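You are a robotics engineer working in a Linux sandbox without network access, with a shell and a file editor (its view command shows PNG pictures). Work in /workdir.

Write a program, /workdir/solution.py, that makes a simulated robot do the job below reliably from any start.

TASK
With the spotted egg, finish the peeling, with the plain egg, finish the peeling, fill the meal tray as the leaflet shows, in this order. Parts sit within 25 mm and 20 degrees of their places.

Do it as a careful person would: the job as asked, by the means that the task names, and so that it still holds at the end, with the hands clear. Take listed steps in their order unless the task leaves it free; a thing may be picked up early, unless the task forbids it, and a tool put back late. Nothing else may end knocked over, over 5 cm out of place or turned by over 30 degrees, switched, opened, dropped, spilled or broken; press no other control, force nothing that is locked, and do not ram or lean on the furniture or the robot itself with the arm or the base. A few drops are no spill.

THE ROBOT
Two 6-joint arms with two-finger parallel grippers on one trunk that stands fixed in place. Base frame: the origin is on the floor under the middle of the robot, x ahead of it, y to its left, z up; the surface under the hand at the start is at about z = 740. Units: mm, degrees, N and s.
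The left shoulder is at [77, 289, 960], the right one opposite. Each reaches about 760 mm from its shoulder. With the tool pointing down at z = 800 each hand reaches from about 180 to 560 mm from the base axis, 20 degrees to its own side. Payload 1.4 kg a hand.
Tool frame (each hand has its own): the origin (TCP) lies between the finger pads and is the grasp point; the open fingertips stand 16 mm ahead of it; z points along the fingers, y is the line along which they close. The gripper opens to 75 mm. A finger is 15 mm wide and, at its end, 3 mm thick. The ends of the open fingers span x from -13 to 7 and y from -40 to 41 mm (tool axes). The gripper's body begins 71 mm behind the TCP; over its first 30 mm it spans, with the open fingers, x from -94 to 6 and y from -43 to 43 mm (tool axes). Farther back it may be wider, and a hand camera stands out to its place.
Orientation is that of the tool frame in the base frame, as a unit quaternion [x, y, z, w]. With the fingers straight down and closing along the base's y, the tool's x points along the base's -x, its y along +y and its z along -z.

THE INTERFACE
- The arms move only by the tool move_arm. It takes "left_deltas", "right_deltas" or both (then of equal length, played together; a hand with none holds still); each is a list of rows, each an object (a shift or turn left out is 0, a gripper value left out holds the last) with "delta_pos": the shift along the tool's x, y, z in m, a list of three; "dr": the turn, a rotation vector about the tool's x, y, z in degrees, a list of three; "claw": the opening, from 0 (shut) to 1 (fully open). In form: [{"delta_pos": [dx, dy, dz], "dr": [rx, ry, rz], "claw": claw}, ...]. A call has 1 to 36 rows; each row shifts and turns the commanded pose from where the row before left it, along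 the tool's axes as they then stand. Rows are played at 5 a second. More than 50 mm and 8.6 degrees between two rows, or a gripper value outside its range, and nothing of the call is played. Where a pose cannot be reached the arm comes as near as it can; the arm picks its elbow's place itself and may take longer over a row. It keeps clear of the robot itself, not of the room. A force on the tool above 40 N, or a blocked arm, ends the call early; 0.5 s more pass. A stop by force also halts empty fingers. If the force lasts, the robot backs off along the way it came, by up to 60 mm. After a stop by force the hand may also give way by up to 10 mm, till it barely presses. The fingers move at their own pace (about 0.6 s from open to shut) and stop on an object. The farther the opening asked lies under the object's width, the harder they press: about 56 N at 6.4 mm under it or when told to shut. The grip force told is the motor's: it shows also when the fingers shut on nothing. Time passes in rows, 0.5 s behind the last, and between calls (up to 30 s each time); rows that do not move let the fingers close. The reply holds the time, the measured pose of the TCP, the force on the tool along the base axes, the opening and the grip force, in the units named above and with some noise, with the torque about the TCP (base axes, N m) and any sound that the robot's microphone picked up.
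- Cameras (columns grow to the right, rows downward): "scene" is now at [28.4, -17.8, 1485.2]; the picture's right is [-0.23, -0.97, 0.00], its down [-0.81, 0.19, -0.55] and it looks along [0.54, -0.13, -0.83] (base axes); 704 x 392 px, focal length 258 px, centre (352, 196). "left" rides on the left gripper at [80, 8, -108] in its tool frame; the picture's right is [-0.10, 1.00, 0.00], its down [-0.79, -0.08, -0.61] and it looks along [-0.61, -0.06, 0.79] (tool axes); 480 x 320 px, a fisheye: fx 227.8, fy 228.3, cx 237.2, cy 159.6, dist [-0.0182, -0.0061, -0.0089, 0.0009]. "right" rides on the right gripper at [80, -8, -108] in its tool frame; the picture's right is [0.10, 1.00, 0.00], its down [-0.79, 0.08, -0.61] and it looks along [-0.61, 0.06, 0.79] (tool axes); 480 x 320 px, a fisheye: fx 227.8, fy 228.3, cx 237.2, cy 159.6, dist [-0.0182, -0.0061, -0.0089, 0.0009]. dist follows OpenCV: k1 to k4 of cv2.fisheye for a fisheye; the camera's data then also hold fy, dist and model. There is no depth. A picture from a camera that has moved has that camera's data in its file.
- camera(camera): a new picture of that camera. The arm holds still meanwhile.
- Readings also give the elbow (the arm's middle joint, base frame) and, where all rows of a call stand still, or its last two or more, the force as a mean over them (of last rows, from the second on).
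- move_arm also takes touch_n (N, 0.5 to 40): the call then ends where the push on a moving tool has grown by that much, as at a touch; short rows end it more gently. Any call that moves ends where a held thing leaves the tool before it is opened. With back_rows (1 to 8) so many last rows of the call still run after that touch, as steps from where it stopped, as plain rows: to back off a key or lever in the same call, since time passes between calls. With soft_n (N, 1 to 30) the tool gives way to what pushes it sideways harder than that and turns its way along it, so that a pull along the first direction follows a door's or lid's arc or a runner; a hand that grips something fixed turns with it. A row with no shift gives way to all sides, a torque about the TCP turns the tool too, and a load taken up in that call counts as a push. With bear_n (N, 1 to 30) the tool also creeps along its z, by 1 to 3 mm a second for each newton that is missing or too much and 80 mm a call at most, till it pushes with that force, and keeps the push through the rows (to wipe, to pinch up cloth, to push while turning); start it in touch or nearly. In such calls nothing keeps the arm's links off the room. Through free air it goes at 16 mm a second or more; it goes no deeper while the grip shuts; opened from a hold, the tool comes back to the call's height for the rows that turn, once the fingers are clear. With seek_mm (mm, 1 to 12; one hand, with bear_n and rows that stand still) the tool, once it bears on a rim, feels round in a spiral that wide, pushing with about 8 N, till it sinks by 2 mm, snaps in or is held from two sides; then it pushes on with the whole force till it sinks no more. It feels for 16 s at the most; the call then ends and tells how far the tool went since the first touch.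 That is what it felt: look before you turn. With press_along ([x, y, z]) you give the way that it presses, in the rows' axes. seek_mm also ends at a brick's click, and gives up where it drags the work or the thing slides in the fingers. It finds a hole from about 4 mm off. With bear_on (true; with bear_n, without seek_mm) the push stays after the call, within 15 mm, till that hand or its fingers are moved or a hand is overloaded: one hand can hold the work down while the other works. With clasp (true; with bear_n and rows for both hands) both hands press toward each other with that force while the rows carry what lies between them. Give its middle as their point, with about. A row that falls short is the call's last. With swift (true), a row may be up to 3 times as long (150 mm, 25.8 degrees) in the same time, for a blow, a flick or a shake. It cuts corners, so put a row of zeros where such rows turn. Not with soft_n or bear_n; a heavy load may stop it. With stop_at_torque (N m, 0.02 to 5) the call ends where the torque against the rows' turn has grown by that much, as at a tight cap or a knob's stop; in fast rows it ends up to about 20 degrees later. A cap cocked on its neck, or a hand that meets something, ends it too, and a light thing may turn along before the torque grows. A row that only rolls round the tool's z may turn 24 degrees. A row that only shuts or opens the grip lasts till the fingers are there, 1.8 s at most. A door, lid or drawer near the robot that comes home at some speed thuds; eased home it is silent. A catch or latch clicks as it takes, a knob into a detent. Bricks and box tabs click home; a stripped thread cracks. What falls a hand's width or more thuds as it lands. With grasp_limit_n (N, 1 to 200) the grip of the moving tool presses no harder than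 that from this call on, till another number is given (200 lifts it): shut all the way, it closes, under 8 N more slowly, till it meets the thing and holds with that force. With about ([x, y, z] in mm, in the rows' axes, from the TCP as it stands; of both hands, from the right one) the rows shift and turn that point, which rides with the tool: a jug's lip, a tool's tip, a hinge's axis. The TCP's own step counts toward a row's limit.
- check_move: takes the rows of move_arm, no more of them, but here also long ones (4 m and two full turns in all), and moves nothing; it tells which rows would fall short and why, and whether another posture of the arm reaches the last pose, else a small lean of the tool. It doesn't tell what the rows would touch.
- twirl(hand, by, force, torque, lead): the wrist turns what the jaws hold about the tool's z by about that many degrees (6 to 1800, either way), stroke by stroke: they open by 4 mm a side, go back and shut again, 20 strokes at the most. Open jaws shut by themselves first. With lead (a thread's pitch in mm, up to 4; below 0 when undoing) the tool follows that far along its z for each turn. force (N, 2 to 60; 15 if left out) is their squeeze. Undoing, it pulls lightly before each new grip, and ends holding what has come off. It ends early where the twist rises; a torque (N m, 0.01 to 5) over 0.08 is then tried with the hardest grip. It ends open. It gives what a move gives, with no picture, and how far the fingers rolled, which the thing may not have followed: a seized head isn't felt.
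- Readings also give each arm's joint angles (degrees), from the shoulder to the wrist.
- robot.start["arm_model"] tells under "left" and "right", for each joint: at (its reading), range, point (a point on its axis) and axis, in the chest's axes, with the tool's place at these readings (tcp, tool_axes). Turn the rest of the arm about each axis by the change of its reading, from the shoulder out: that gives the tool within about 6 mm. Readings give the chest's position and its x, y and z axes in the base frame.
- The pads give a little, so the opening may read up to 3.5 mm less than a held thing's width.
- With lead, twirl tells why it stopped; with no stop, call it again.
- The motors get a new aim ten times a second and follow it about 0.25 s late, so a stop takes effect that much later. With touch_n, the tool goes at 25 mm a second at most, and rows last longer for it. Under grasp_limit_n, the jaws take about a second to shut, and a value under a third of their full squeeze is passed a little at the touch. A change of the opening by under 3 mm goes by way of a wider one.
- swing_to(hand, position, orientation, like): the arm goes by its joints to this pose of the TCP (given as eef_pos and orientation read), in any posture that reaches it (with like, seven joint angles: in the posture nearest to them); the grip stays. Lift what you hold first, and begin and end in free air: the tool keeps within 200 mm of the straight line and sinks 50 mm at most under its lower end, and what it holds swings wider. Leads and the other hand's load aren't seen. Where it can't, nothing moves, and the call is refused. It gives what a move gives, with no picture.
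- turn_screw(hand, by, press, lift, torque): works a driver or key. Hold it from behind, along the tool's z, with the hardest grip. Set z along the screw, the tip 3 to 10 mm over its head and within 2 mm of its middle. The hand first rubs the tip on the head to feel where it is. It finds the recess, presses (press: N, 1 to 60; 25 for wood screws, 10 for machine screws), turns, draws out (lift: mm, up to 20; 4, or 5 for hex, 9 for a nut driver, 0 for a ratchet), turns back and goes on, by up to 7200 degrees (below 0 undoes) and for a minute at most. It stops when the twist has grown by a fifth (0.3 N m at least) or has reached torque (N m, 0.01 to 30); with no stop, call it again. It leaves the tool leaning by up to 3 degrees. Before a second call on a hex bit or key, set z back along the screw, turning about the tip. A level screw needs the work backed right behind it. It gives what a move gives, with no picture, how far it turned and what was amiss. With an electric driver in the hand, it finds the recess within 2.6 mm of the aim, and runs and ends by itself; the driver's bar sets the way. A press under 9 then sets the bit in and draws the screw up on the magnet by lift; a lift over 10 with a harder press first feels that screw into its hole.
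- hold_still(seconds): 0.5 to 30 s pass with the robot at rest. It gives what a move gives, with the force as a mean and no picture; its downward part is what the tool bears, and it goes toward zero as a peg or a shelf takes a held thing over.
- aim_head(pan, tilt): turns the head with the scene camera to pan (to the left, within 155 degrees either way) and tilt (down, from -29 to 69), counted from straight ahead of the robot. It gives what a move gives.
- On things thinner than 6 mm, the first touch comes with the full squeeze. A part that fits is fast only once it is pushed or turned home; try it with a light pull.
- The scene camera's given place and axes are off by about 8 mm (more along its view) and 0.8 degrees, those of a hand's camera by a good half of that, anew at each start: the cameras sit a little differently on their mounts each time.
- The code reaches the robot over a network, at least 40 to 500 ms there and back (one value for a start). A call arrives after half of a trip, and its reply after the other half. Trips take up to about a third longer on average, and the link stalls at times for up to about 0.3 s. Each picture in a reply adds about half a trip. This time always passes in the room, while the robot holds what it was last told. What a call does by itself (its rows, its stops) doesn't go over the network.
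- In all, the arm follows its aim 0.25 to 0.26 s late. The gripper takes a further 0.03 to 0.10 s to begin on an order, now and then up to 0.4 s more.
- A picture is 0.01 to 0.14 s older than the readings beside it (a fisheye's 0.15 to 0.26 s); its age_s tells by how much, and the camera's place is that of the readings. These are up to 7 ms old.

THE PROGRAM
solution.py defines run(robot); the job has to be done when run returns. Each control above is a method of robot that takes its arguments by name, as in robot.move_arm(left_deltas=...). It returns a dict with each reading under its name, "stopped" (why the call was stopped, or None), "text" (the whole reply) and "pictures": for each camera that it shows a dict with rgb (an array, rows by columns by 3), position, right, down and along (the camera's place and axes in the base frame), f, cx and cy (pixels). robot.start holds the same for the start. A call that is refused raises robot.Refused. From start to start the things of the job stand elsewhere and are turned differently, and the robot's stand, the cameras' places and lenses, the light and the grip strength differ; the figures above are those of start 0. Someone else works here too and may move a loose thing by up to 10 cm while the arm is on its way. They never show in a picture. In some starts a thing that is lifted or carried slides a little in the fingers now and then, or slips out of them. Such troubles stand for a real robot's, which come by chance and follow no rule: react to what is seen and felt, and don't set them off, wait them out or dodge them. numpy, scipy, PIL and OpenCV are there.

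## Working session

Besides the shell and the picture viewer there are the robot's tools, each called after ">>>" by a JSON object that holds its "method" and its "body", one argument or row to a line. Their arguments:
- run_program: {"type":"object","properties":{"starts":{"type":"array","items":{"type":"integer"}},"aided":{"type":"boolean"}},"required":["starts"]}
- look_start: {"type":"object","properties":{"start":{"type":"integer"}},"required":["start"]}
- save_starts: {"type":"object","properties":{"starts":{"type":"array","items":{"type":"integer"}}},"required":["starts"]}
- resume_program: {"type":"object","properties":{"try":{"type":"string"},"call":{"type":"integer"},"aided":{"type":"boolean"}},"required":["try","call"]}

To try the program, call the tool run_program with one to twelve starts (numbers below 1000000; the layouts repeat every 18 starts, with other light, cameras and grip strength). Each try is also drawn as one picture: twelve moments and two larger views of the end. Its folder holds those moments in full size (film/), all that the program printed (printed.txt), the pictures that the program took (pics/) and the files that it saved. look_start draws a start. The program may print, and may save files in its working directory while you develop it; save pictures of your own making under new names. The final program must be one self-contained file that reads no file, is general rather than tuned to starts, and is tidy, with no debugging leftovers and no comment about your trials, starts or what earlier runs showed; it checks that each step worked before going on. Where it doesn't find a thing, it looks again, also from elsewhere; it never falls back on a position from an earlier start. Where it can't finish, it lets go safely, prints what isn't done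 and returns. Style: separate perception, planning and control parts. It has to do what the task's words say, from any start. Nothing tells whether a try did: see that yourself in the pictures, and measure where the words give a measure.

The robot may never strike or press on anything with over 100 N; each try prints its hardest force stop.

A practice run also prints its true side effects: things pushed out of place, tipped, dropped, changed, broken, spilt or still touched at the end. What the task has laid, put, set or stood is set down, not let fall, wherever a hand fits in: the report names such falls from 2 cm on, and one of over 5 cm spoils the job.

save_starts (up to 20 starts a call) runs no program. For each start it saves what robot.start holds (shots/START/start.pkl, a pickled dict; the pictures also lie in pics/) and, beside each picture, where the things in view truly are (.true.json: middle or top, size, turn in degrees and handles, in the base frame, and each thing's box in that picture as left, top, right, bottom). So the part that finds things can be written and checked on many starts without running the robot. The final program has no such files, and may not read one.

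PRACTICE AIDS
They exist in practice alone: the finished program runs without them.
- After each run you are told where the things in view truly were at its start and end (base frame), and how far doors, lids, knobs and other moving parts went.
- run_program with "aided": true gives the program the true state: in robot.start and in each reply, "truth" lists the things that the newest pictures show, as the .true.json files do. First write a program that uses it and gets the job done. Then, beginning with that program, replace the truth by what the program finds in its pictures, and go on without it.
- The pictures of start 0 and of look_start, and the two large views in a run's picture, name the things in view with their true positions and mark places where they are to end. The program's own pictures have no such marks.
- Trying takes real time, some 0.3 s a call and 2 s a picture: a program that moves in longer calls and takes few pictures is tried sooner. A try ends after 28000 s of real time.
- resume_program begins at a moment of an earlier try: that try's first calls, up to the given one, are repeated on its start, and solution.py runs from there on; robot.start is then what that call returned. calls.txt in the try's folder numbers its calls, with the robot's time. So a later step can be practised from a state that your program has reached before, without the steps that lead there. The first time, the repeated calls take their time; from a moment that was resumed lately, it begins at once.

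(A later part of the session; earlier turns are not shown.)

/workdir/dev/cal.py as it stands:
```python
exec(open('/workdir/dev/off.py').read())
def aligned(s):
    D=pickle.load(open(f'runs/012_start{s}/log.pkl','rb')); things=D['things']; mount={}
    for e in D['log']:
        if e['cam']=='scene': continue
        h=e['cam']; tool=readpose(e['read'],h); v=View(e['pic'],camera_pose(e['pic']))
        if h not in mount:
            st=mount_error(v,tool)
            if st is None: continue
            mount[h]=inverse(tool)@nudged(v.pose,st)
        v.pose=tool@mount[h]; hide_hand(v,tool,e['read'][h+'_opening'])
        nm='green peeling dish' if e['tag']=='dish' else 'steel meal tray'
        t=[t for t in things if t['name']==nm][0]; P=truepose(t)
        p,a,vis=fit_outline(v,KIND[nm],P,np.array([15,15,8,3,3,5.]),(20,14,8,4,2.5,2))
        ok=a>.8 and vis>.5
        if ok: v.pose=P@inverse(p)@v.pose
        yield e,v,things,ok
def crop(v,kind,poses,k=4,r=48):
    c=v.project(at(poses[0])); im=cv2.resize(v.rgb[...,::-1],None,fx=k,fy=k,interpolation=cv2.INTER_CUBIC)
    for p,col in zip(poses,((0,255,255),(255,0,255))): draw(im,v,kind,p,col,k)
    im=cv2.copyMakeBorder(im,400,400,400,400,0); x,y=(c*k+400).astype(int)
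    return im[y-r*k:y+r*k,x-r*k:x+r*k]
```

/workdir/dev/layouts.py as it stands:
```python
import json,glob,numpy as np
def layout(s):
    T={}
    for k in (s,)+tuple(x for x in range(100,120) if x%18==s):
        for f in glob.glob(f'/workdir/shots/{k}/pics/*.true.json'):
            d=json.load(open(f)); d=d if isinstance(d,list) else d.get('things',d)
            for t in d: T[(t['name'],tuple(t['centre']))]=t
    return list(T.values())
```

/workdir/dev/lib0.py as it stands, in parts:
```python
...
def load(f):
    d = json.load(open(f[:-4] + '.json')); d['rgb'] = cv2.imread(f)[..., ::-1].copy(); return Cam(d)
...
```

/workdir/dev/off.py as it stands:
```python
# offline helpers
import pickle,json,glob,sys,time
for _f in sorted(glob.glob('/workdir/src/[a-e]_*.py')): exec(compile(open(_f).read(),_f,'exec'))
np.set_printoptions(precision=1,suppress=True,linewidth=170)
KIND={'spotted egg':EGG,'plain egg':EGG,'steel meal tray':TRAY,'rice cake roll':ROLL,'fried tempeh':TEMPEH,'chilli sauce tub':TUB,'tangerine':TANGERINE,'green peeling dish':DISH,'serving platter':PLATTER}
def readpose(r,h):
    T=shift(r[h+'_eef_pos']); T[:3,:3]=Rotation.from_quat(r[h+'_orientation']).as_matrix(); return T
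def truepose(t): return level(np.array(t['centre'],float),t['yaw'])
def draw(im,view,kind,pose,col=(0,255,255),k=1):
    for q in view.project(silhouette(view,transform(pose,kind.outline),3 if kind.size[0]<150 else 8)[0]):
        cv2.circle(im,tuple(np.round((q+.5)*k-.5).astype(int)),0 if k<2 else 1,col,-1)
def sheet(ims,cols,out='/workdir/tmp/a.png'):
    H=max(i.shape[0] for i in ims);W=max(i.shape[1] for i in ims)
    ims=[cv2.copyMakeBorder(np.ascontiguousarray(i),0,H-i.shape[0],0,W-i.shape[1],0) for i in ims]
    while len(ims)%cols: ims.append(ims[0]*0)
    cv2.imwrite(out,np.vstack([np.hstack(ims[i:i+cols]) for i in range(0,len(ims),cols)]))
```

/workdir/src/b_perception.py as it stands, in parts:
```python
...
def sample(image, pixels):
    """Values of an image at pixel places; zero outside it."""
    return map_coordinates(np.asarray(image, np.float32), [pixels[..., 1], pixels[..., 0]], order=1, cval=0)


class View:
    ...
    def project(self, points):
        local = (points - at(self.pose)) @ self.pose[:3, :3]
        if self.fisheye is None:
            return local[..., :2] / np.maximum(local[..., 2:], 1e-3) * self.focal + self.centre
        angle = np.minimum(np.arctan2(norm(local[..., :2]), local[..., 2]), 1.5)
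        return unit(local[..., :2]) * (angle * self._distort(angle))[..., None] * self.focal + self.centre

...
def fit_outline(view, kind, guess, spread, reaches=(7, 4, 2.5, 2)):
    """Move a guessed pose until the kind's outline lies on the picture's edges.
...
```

View /workdir/tmp/a.png

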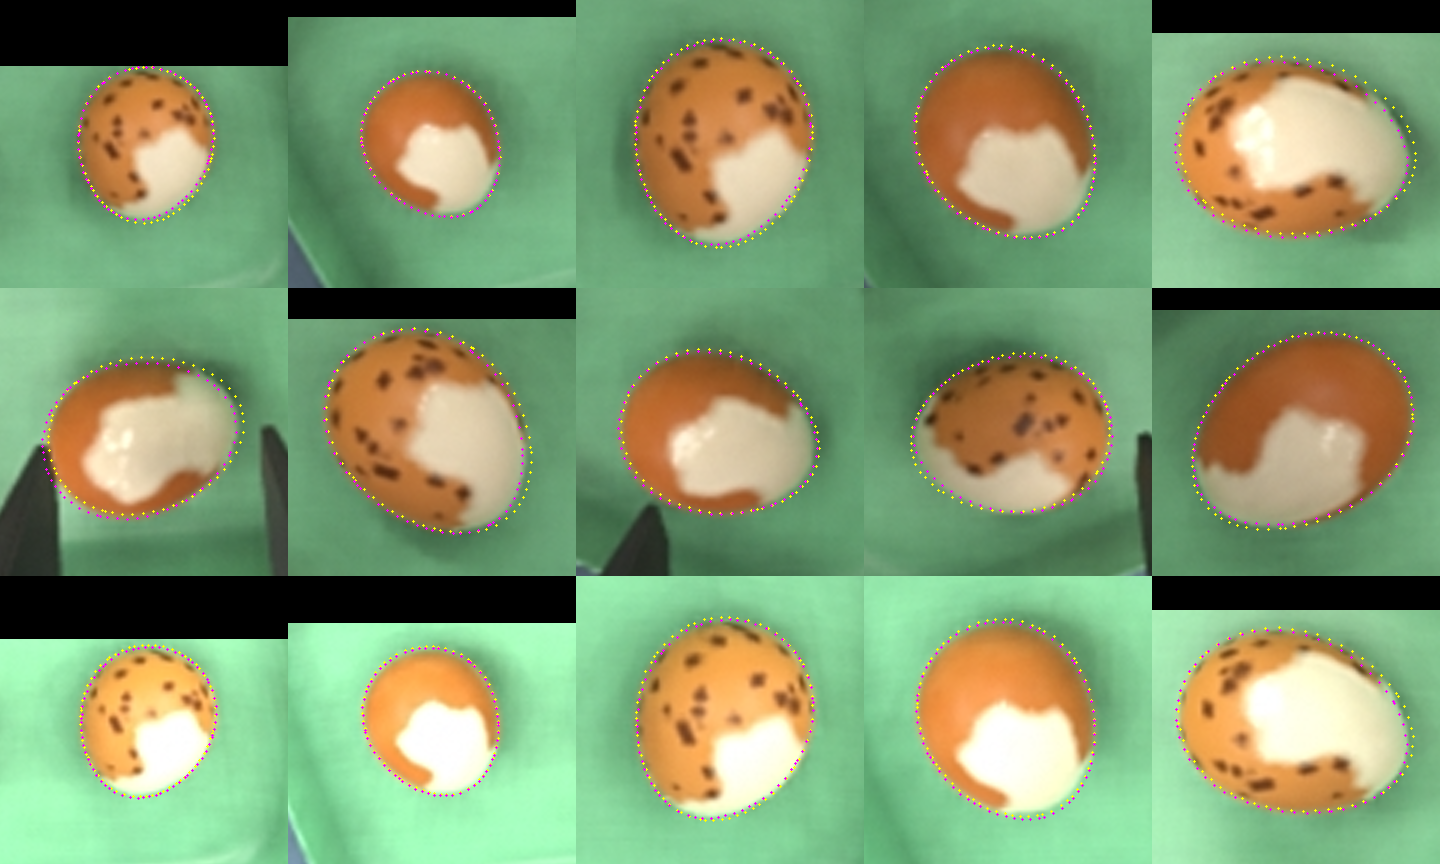

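```bash
cd /workdir && cat > tmp/t.py <<'EOF'
exec(open('/workdir/dev/cal.py').read())
ims=[];big=[]
for s in (1,2,3,5,13):
    for e,v,things,ok in aligned(s):
        if e['tag'] in('dish','tray'): continue
        pl=[t for t in things if t['name']=='serving platter'][0]; PP=truepose(pl)
        p,a,vis=fit_outline(v,PLATTER,PP,np.array([15,15,8,3,3,5.]),(20,14,8,4,2.5,2))
        print(s,e['tag'],'trayok',ok,'platter',step_between(PP,p),'%.2f %.2f'%(a,vis))
        im=v.rgb[...,::-1].copy(); draw(im,v,PLATTER,p); big.append(im)
        if not ok and a>.7 and vis>.5: v.pose=PP@inverse(p)@v.pose
        for t in things:
            if t['name']==e['tag']:
                K=KIND[t['name']];P=truepose(t)
                if not sample(v.seen,v.project(at(P))[None])[0]>.5: continue
                p,a,vis=fit_outline(v,K,P,np.array([10,10,10,.1,.1,10.]),(12,7,4,2.5,2))
                l=inverse(P)@p
                print('     ',t['name'][:5],at(l),'%.0f a %.2f vis %.2f rng %.0f'%(yaw_of(l),a,vis,norm(at(P)-at(v.pose))))
                if norm(at(P)-at(v.pose))<230: ims.append(crop(v,K,[p],2,75))
sheet(ims[:20],5); sheet(big[:9],3,'tmp/b.png')
EOF
python tmp/t.py
```

```text
1 rice cake roll trayok False platter [-10.6 -12.2  -7.   -4.6  -0.    3.4] 1.00 0.44
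      rice  [  0.1 -12.   -2.3] 4 a 1.00 vis 0.79 rng 174
1 rice cake roll trayok False platter [14.4 -5.  10.  -2.7 -4.4  3.3] 1.00 0.09
      rice  [13.7 -2.1  0.6] 2 a 1.00 vis 0.60 rng 155
1 fried tempeh trayok False platter [ 2.9 -7.2  1.9 -3.8 -1.2  3.6] 1.00 0.49
      fried [5.1 3.6 3.8] 5 a 0.98 vis 1.00 rng 181
1 chilli sauce tub trayok False platter [-0.6 -4.3 -0.3 -3.  -0.9  4.5] 1.00 0.61
      chill [-0.1  0.5 -0.5] 0 a 1.00 vis 1.00 rng 184
1 tangerine trayok False platter [ 8.6  4.3  7.  -1.8 -2.   5.1] 1.00 0.42
      tange [4.  6.4 4.2] -0 a 1.00 vis 1.00 rng 180
2 rice cake roll trayok True platter [ 0.5  2.4  0.1 -2.3 -0.4 -0.6] 0.77 0.30
2 rice cake roll trayok True platter [ 0.3  2.7  0.6 -2.3 -0.2 -0.6] 0.76 0.31
2 fried tempeh trayok True platter [-21.2  -0.5   2.4   0.2   0.7   1.2] 0.41 0.06
      fried [-12.3  27.9 -15. ] 1 a 0.99 vis 0.75 rng 376
2 tangerine trayok True platter [0. 0. 0. 0. 0. 0.] 0.00 0.00
3 rice cake roll trayok False platter [ 4.5 -2.5 -0.3 -1.4 -1.6  1.5] 1.00 0.38
      rice  [-0.1  7.8 -0.3] 3 a 0.99 vis 1.00 rng 173
3 rice cake roll trayok False platter [ 3.6 -2.4  0.  -0.8 -1.7  1.8] 1.00 0.52
      rice  [-0.1  6.8 -5.5] 0 a 1.00 vis 0.82 rng 257
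      rice  [-0.9  3.4 -4.8] -0 a 1.00 vis 1.00 rng 193
3 fried tempeh trayok True platter [-1.5  2.4 -3.3 -0.4 -0.1 -0. ] 0.92 0.46
      fried [ 2.2 -4.8 -6.8] -1 a 1.00 vis 1.00 rng 210
3 chilli sauce tub trayok False platter [-1.6 -0.6 -0.8 -0.5 -1.1  2.1] 1.00 0.61
      chill [-0.8  0.7 -0.7] -0 a 1.00 vis 1.00 rng 208
3 tangerine trayok True platter [-19.   -8.6  11.6  -1.9  -1.5  -1.9] 0.94 0.50
      tange [  4.6 -18.   10.7] 2 a 1.00 vis 1.00 rng 211
5 rice cake roll trayok False platter [ 0.9 -4.3 -4.9  0.   0.2  1.7] 1.00 0.34
      rice  [ 1.   4.2 -7.9] 2 a 1.00 vis 0.66 rng 163
5 rice cake roll trayok False platter [-0.4 -0.4 -0.3  0.9  0.6  1.9] 1.00 0.53
      rice  [-0.4  3.9 -3.4] 0 a 0.99 vis 0.98 rng 220
      rice  [-0.5  1.6 -3. ] 0 a 0.98 vis 1.00 rng 173
5 fried tempeh trayok True platter [-0.   2.4 -1.2 -0.3 -0.5 -0.1] 0.89 0.24
      fried [-1.3  4.6 -4.7] 0 a 0.97 vis 0.88 rng 196
5 chilli sauce tub trayok False platter [-4.7  3.   1.9  1.9 -0.   1.1] 0.48 0.49
      chill [ 1.1  2.3 -2.4] -0 a 1.00 vis 1.00 rng 195
5 tangerine trayok False platter [-4.   3.1 -2.4  0.4  1.1  1.1] 0.97 0.56
      tange [ 1.3 -0.5  4.3] -1 a 1.00 vis 1.00 rng 183
13 rice cake roll trayok True platter [ 0.2 -0.1 -1.2 -0.5 -1.4 -0.6] 1.00 0.05
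13 fried tempeh trayok True platter [ 1.   3.6 -2.3 -0.4  0.1  0.1] 0.94 0.55
13 tangerine trayok True platter [-0.8 -6.3  1.3  3.1 -0.4  0.6] 0.98 0.16
```

View /workdir/tmp/a.png

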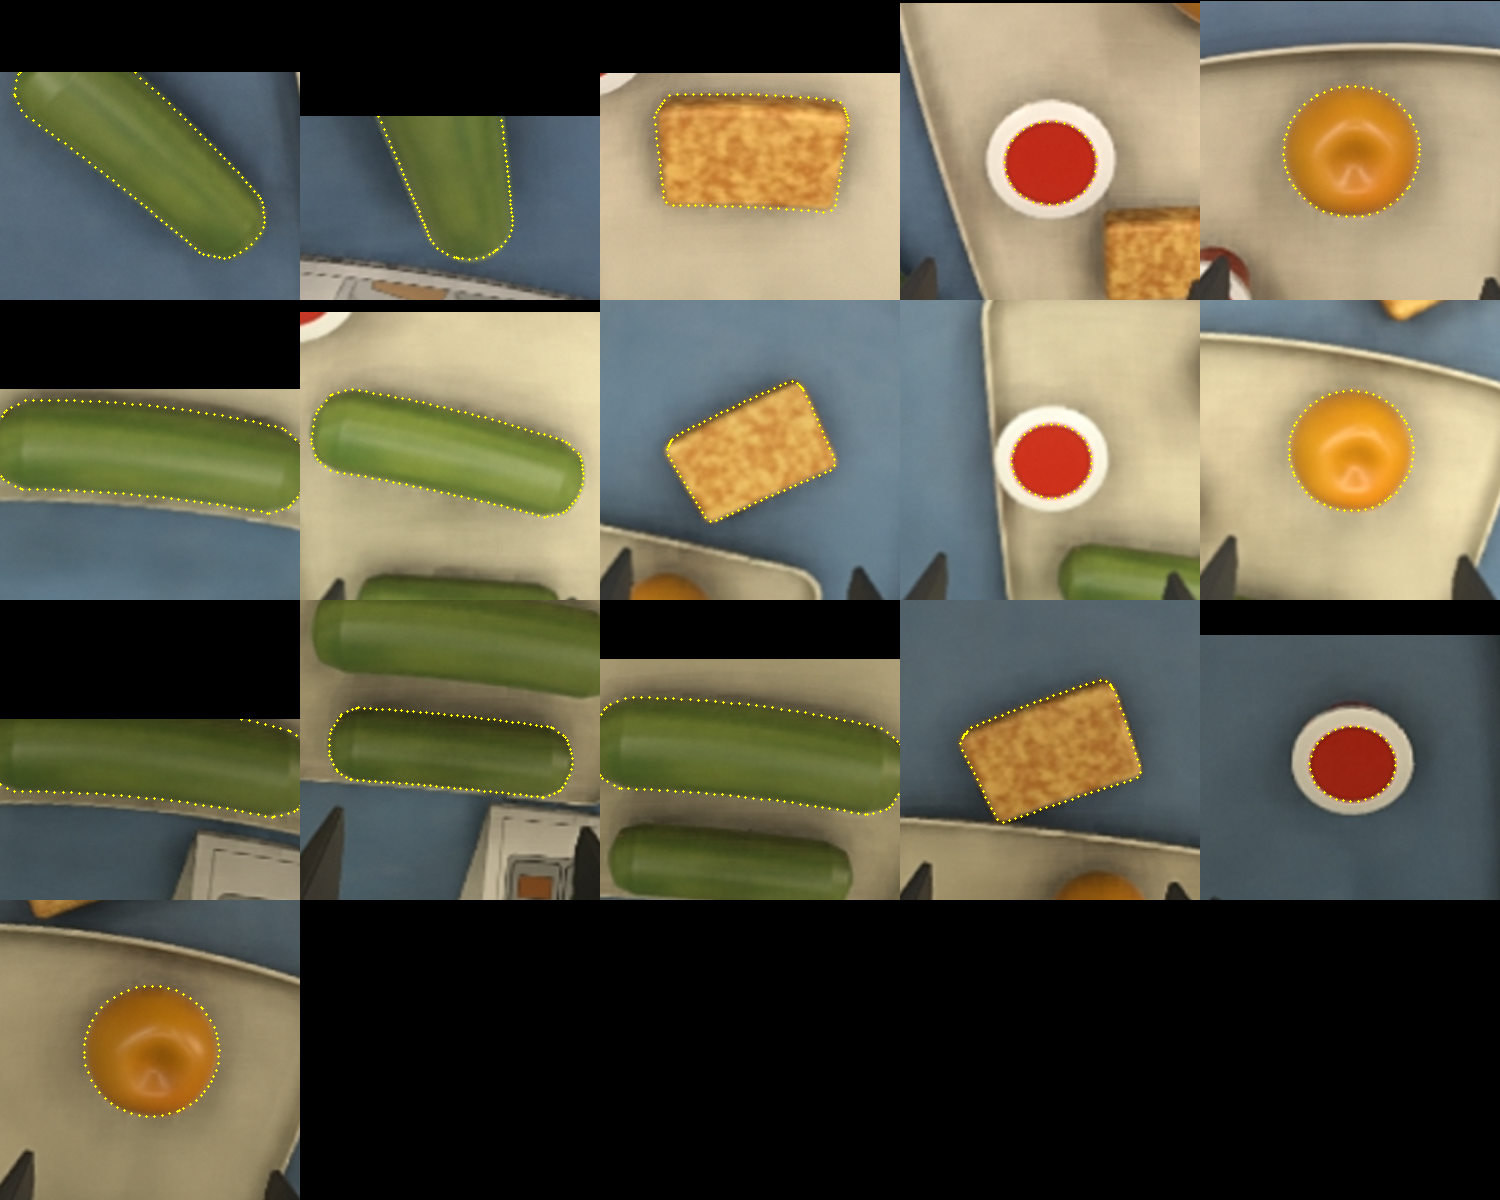

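```bash
cd /workdir && cat > tmp/t.py <<'EOF'
exec(open('/workdir/dev/off.py').read()); exec(open('/workdir/dev/layouts.py').read())
for s in range(18):
    L=layout(s); seen=set()
    print(s,' | '.join('%s %d,%d,%d y%d'%(t['name'].split()[-1][:5],*t['centre'],t['yaw'])+(' %s'%t['size'] if t['name']=='leaflet' and s<3 else '') for t in sorted(L,key=lambda t:t['name']) if 'egg' not in t['name']))
ims=[]
for s in (1,2,3,5,13):
    D=pickle.load(open(f'runs/012_start{s}/log.pkl','rb')); e=D['log'][0]
    print([t for t in D['things'] if t['name']=='leaflet'])
    ims.append(e['pic']['rgb'][...,::-1])
sheet(ims[:4],2)
EOF
python tmp/t.py
```

```text
0 tub 338,-320,754 y16 | tempe 542,-378,753 y-88 | dish 540,180,755 y-90 | roll 680,-426,762 y-93 | roll 612,-422,762 y-93 | platt 575,-420,747 y-93 | tray 449,-105,753 y2 | tange 468,-394,767 y-93
1 tub 525,-377,758 y-90 | tempe 586,-329,753 y-96 | dish 540,230,755 y-90 | roll 569,-483,758 y22 | roll 672,-114,758 y29 | platt 565,-325,747 y-90 | tray 435,-86,753 y-4 | tange 457,-305,767 y-90
2 tub 749,-306,754 y28 | tempe 357,-196,749 y144 | dish 540,280,755 y-90 | roll 648,-252,762 y73 | roll 499,-442,758 y176 | platt 565,-275,747 y-90 | tray 553,-19,753 y176 | tange 457,-255,767 y-90
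3 tub 499,-360,758 y-86 | tempe 366,-244,749 y131 | dish 540,280,755 y-90 | roll 674,-292,762 y-92 | roll 574,-303,762 y-102 | platt 569,-289,747 y-92 | tray 446,-9,753 y-171 | tange 461,-266,767 y-92
4 tub 585,-407,754 y100 | tempe 530,-235,753 y-85 | dish 540,280,755 y-90 | roll 670,-275,762 y-90 | roll 344,-167,758 y56 | platt 565,-275,747 y-90 | tray 570,-22,753 y7 | tange 457,-255,767 y-90
5 tub 512,-445,754 y12 | tempe 377,-289,749 y-62 | dish 540,280,755 y-90 | roll 670,-275,762 y-90 | roll 602,-275,762 y-90 | platt 565,-275,747 y-90 | tray 398,7,753 y-82 | tange 457,-255,767 y-90
6 tub 585,-303,758 y37 | tub 585,-304,758 y37 | tempe 541,-186,753 y-86 | dish 540,330,755 y-90 | roll 697,-243,762 y86 | roll 323,-267,758 y111 | platt 575,-227,747 y-91 | tray 546,57,753 y16 | tange 467,-204,767 y-91 | tange 467,-205,767 y-91
7 tub 649,-165,754 y160 | tempe 535,-330,753 y98 | dish 540,230,755 y-90 | roll 676,-34,758 y-66 | roll 310,-277,758 y102 | platt 565,-325,747 y-90 | tray 410,-65,753 y175 | tange 457,-305,767 y-90
8 tub 485,-324,758 y-93 | tempe 278,-195,749 y143 | dish 540,280,755 y-90 | roll 797,-292,758 y115 | roll 602,-275,762 y-90 | platt 565,-275,747 y-90 | tray 547,1,753 y-19 | tange 457,-255,767 y-90
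9 tub 674,-45,754 y69 | tempe 362,-246,749 y88 | dish 540,280,755 y-90 | roll 557,-357,758 y-174 | roll 678,-281,762 y38 | platt 578,-235,747 y-85 | tray 406,12,753 y179 | tange 468,-225,767 y-85
10 tub 388,-402,758 y120 | tempe 640,-85,749 y-62 | dish 540,230,755 y-90 | roll 616,-362,762 y-93 | roll 502,-343,762 y-144 | platt 511,-356,747 y-93 | tray 427,-65,753 y-100 | tange 404,-329,767 y-93
11 tub 330,-139,754 y-66 | tempe 333,-311,749 y131 | tempe 333,-310,749 y131 | dish 540,280,755 y-90 | roll 682,-276,762 y-89 | roll 614,-277,762 y-89 | roll 683,-276,762 y-89 | roll 615,-277,762 y-89 | platt 577,-277,747 y-89 | platt 578,-277,747 y-89 | tray 540,-20,753 y4 | tange 469,-258,767 y-89
12 tub 351,-91,754 y-105 | tempe 544,-224,753 y-85 | dish 540,280,755 y-90 | roll 603,-432,758 y-7 | roll 653,-253,762 y-79 | platt 579,-264,747 y-90 | platt 580,-264,747 y-90 | tray 574,12,753 y175 | tange 471,-245,767 y-90
13 tub 702,35,754 y-59 | tempe 568,-223,753 y-105 | dish 540,280,755 y-90 | roll 800,-307,758 y138 | roll 538,-335,762 y149 | platt 551,-274,747 y-96 | tray 515,12,753 y-90 | tange 446,-243,767 y-96
14 tub 259,-341,754 y-94 | tempe 343,-325,749 y175 | dish 540,180,755 y-90 | roll 602,-375,762 y-90 | roll 807,-375,758 y-160 | platt 565,-375,747 y-90 | tray 483,-99,753 y-84 | tange 457,-355,767 y-90
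15 tub 461,-345,758 y83 | tempe 285,-150,749 y-179 | dish 540,280,755 y-90 | roll 688,-301,762 y-82 | roll 610,-277,762 y-89 | platt 573,-278,747 y-89 | tray 528,5,753 y-87 | tange 464,-259,767 y-89
16 tub 684,-177,754 y-87 | tempe 625,-506,749 y179 | dish 540,180,755 y-90 | roll 670,-375,762 y-90 | roll 565,-328,762 y-50 | platt 565,-375,747 y-90 | tray 432,-98,753 y-155 | tange 457,-355,767 y-90
17 tub 300,-237,754 y-7 | tempe 567,-274,753 y-171 | dish 540,230,755 y-90 | roll 514,-480,758 y-177 | roll 708,-41,758 y82 | platt 565,-325,747 y-90 | tray 538,-50,753 y-94 | tange 457,-305,767 y-90
[{'name': 'leaflet', 'centre': [876.0, -173.0, 873.0], 'size': [420.0, 193.0, 265.0], 'yaw': -91.0, 'tilt': 0, 'foot_top_z': [740.0, 1005.0]}]
[{'name': 'leaflet', 'centre': [877.0, 68.0, 873.0], 'size': [420.0, 193.0, 265.0], 'yaw': -89.0, 'tilt': 0, 'foot_top_z': [740.0, 1005.0]}]
[{'name': 'leaflet', 'centre': [783.0, 90.0, 873.0], 'size': [420.0, 193.0, 265.0], 'yaw': -100.0, 'tilt': 0, 'foot_top_z': [740.0, 1005.0]}]
[{'name': 'leaflet', 'centre': [835.0, -34.0, 873.0], 'size': [420.0, 193.0, 265.0], 'yaw': -90.0, 'tilt': 0, 'foot_top_z': [740.0, 1005.0]}]
[{'name': 'leaflet', 'centre': [870.0, 10.0, 873.0], 'size': [420.0, 193.0, 265.0], 'yaw': -87.0, 'tilt': 0, 'foot_top_z': [740.0, 1005.0]}]
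```

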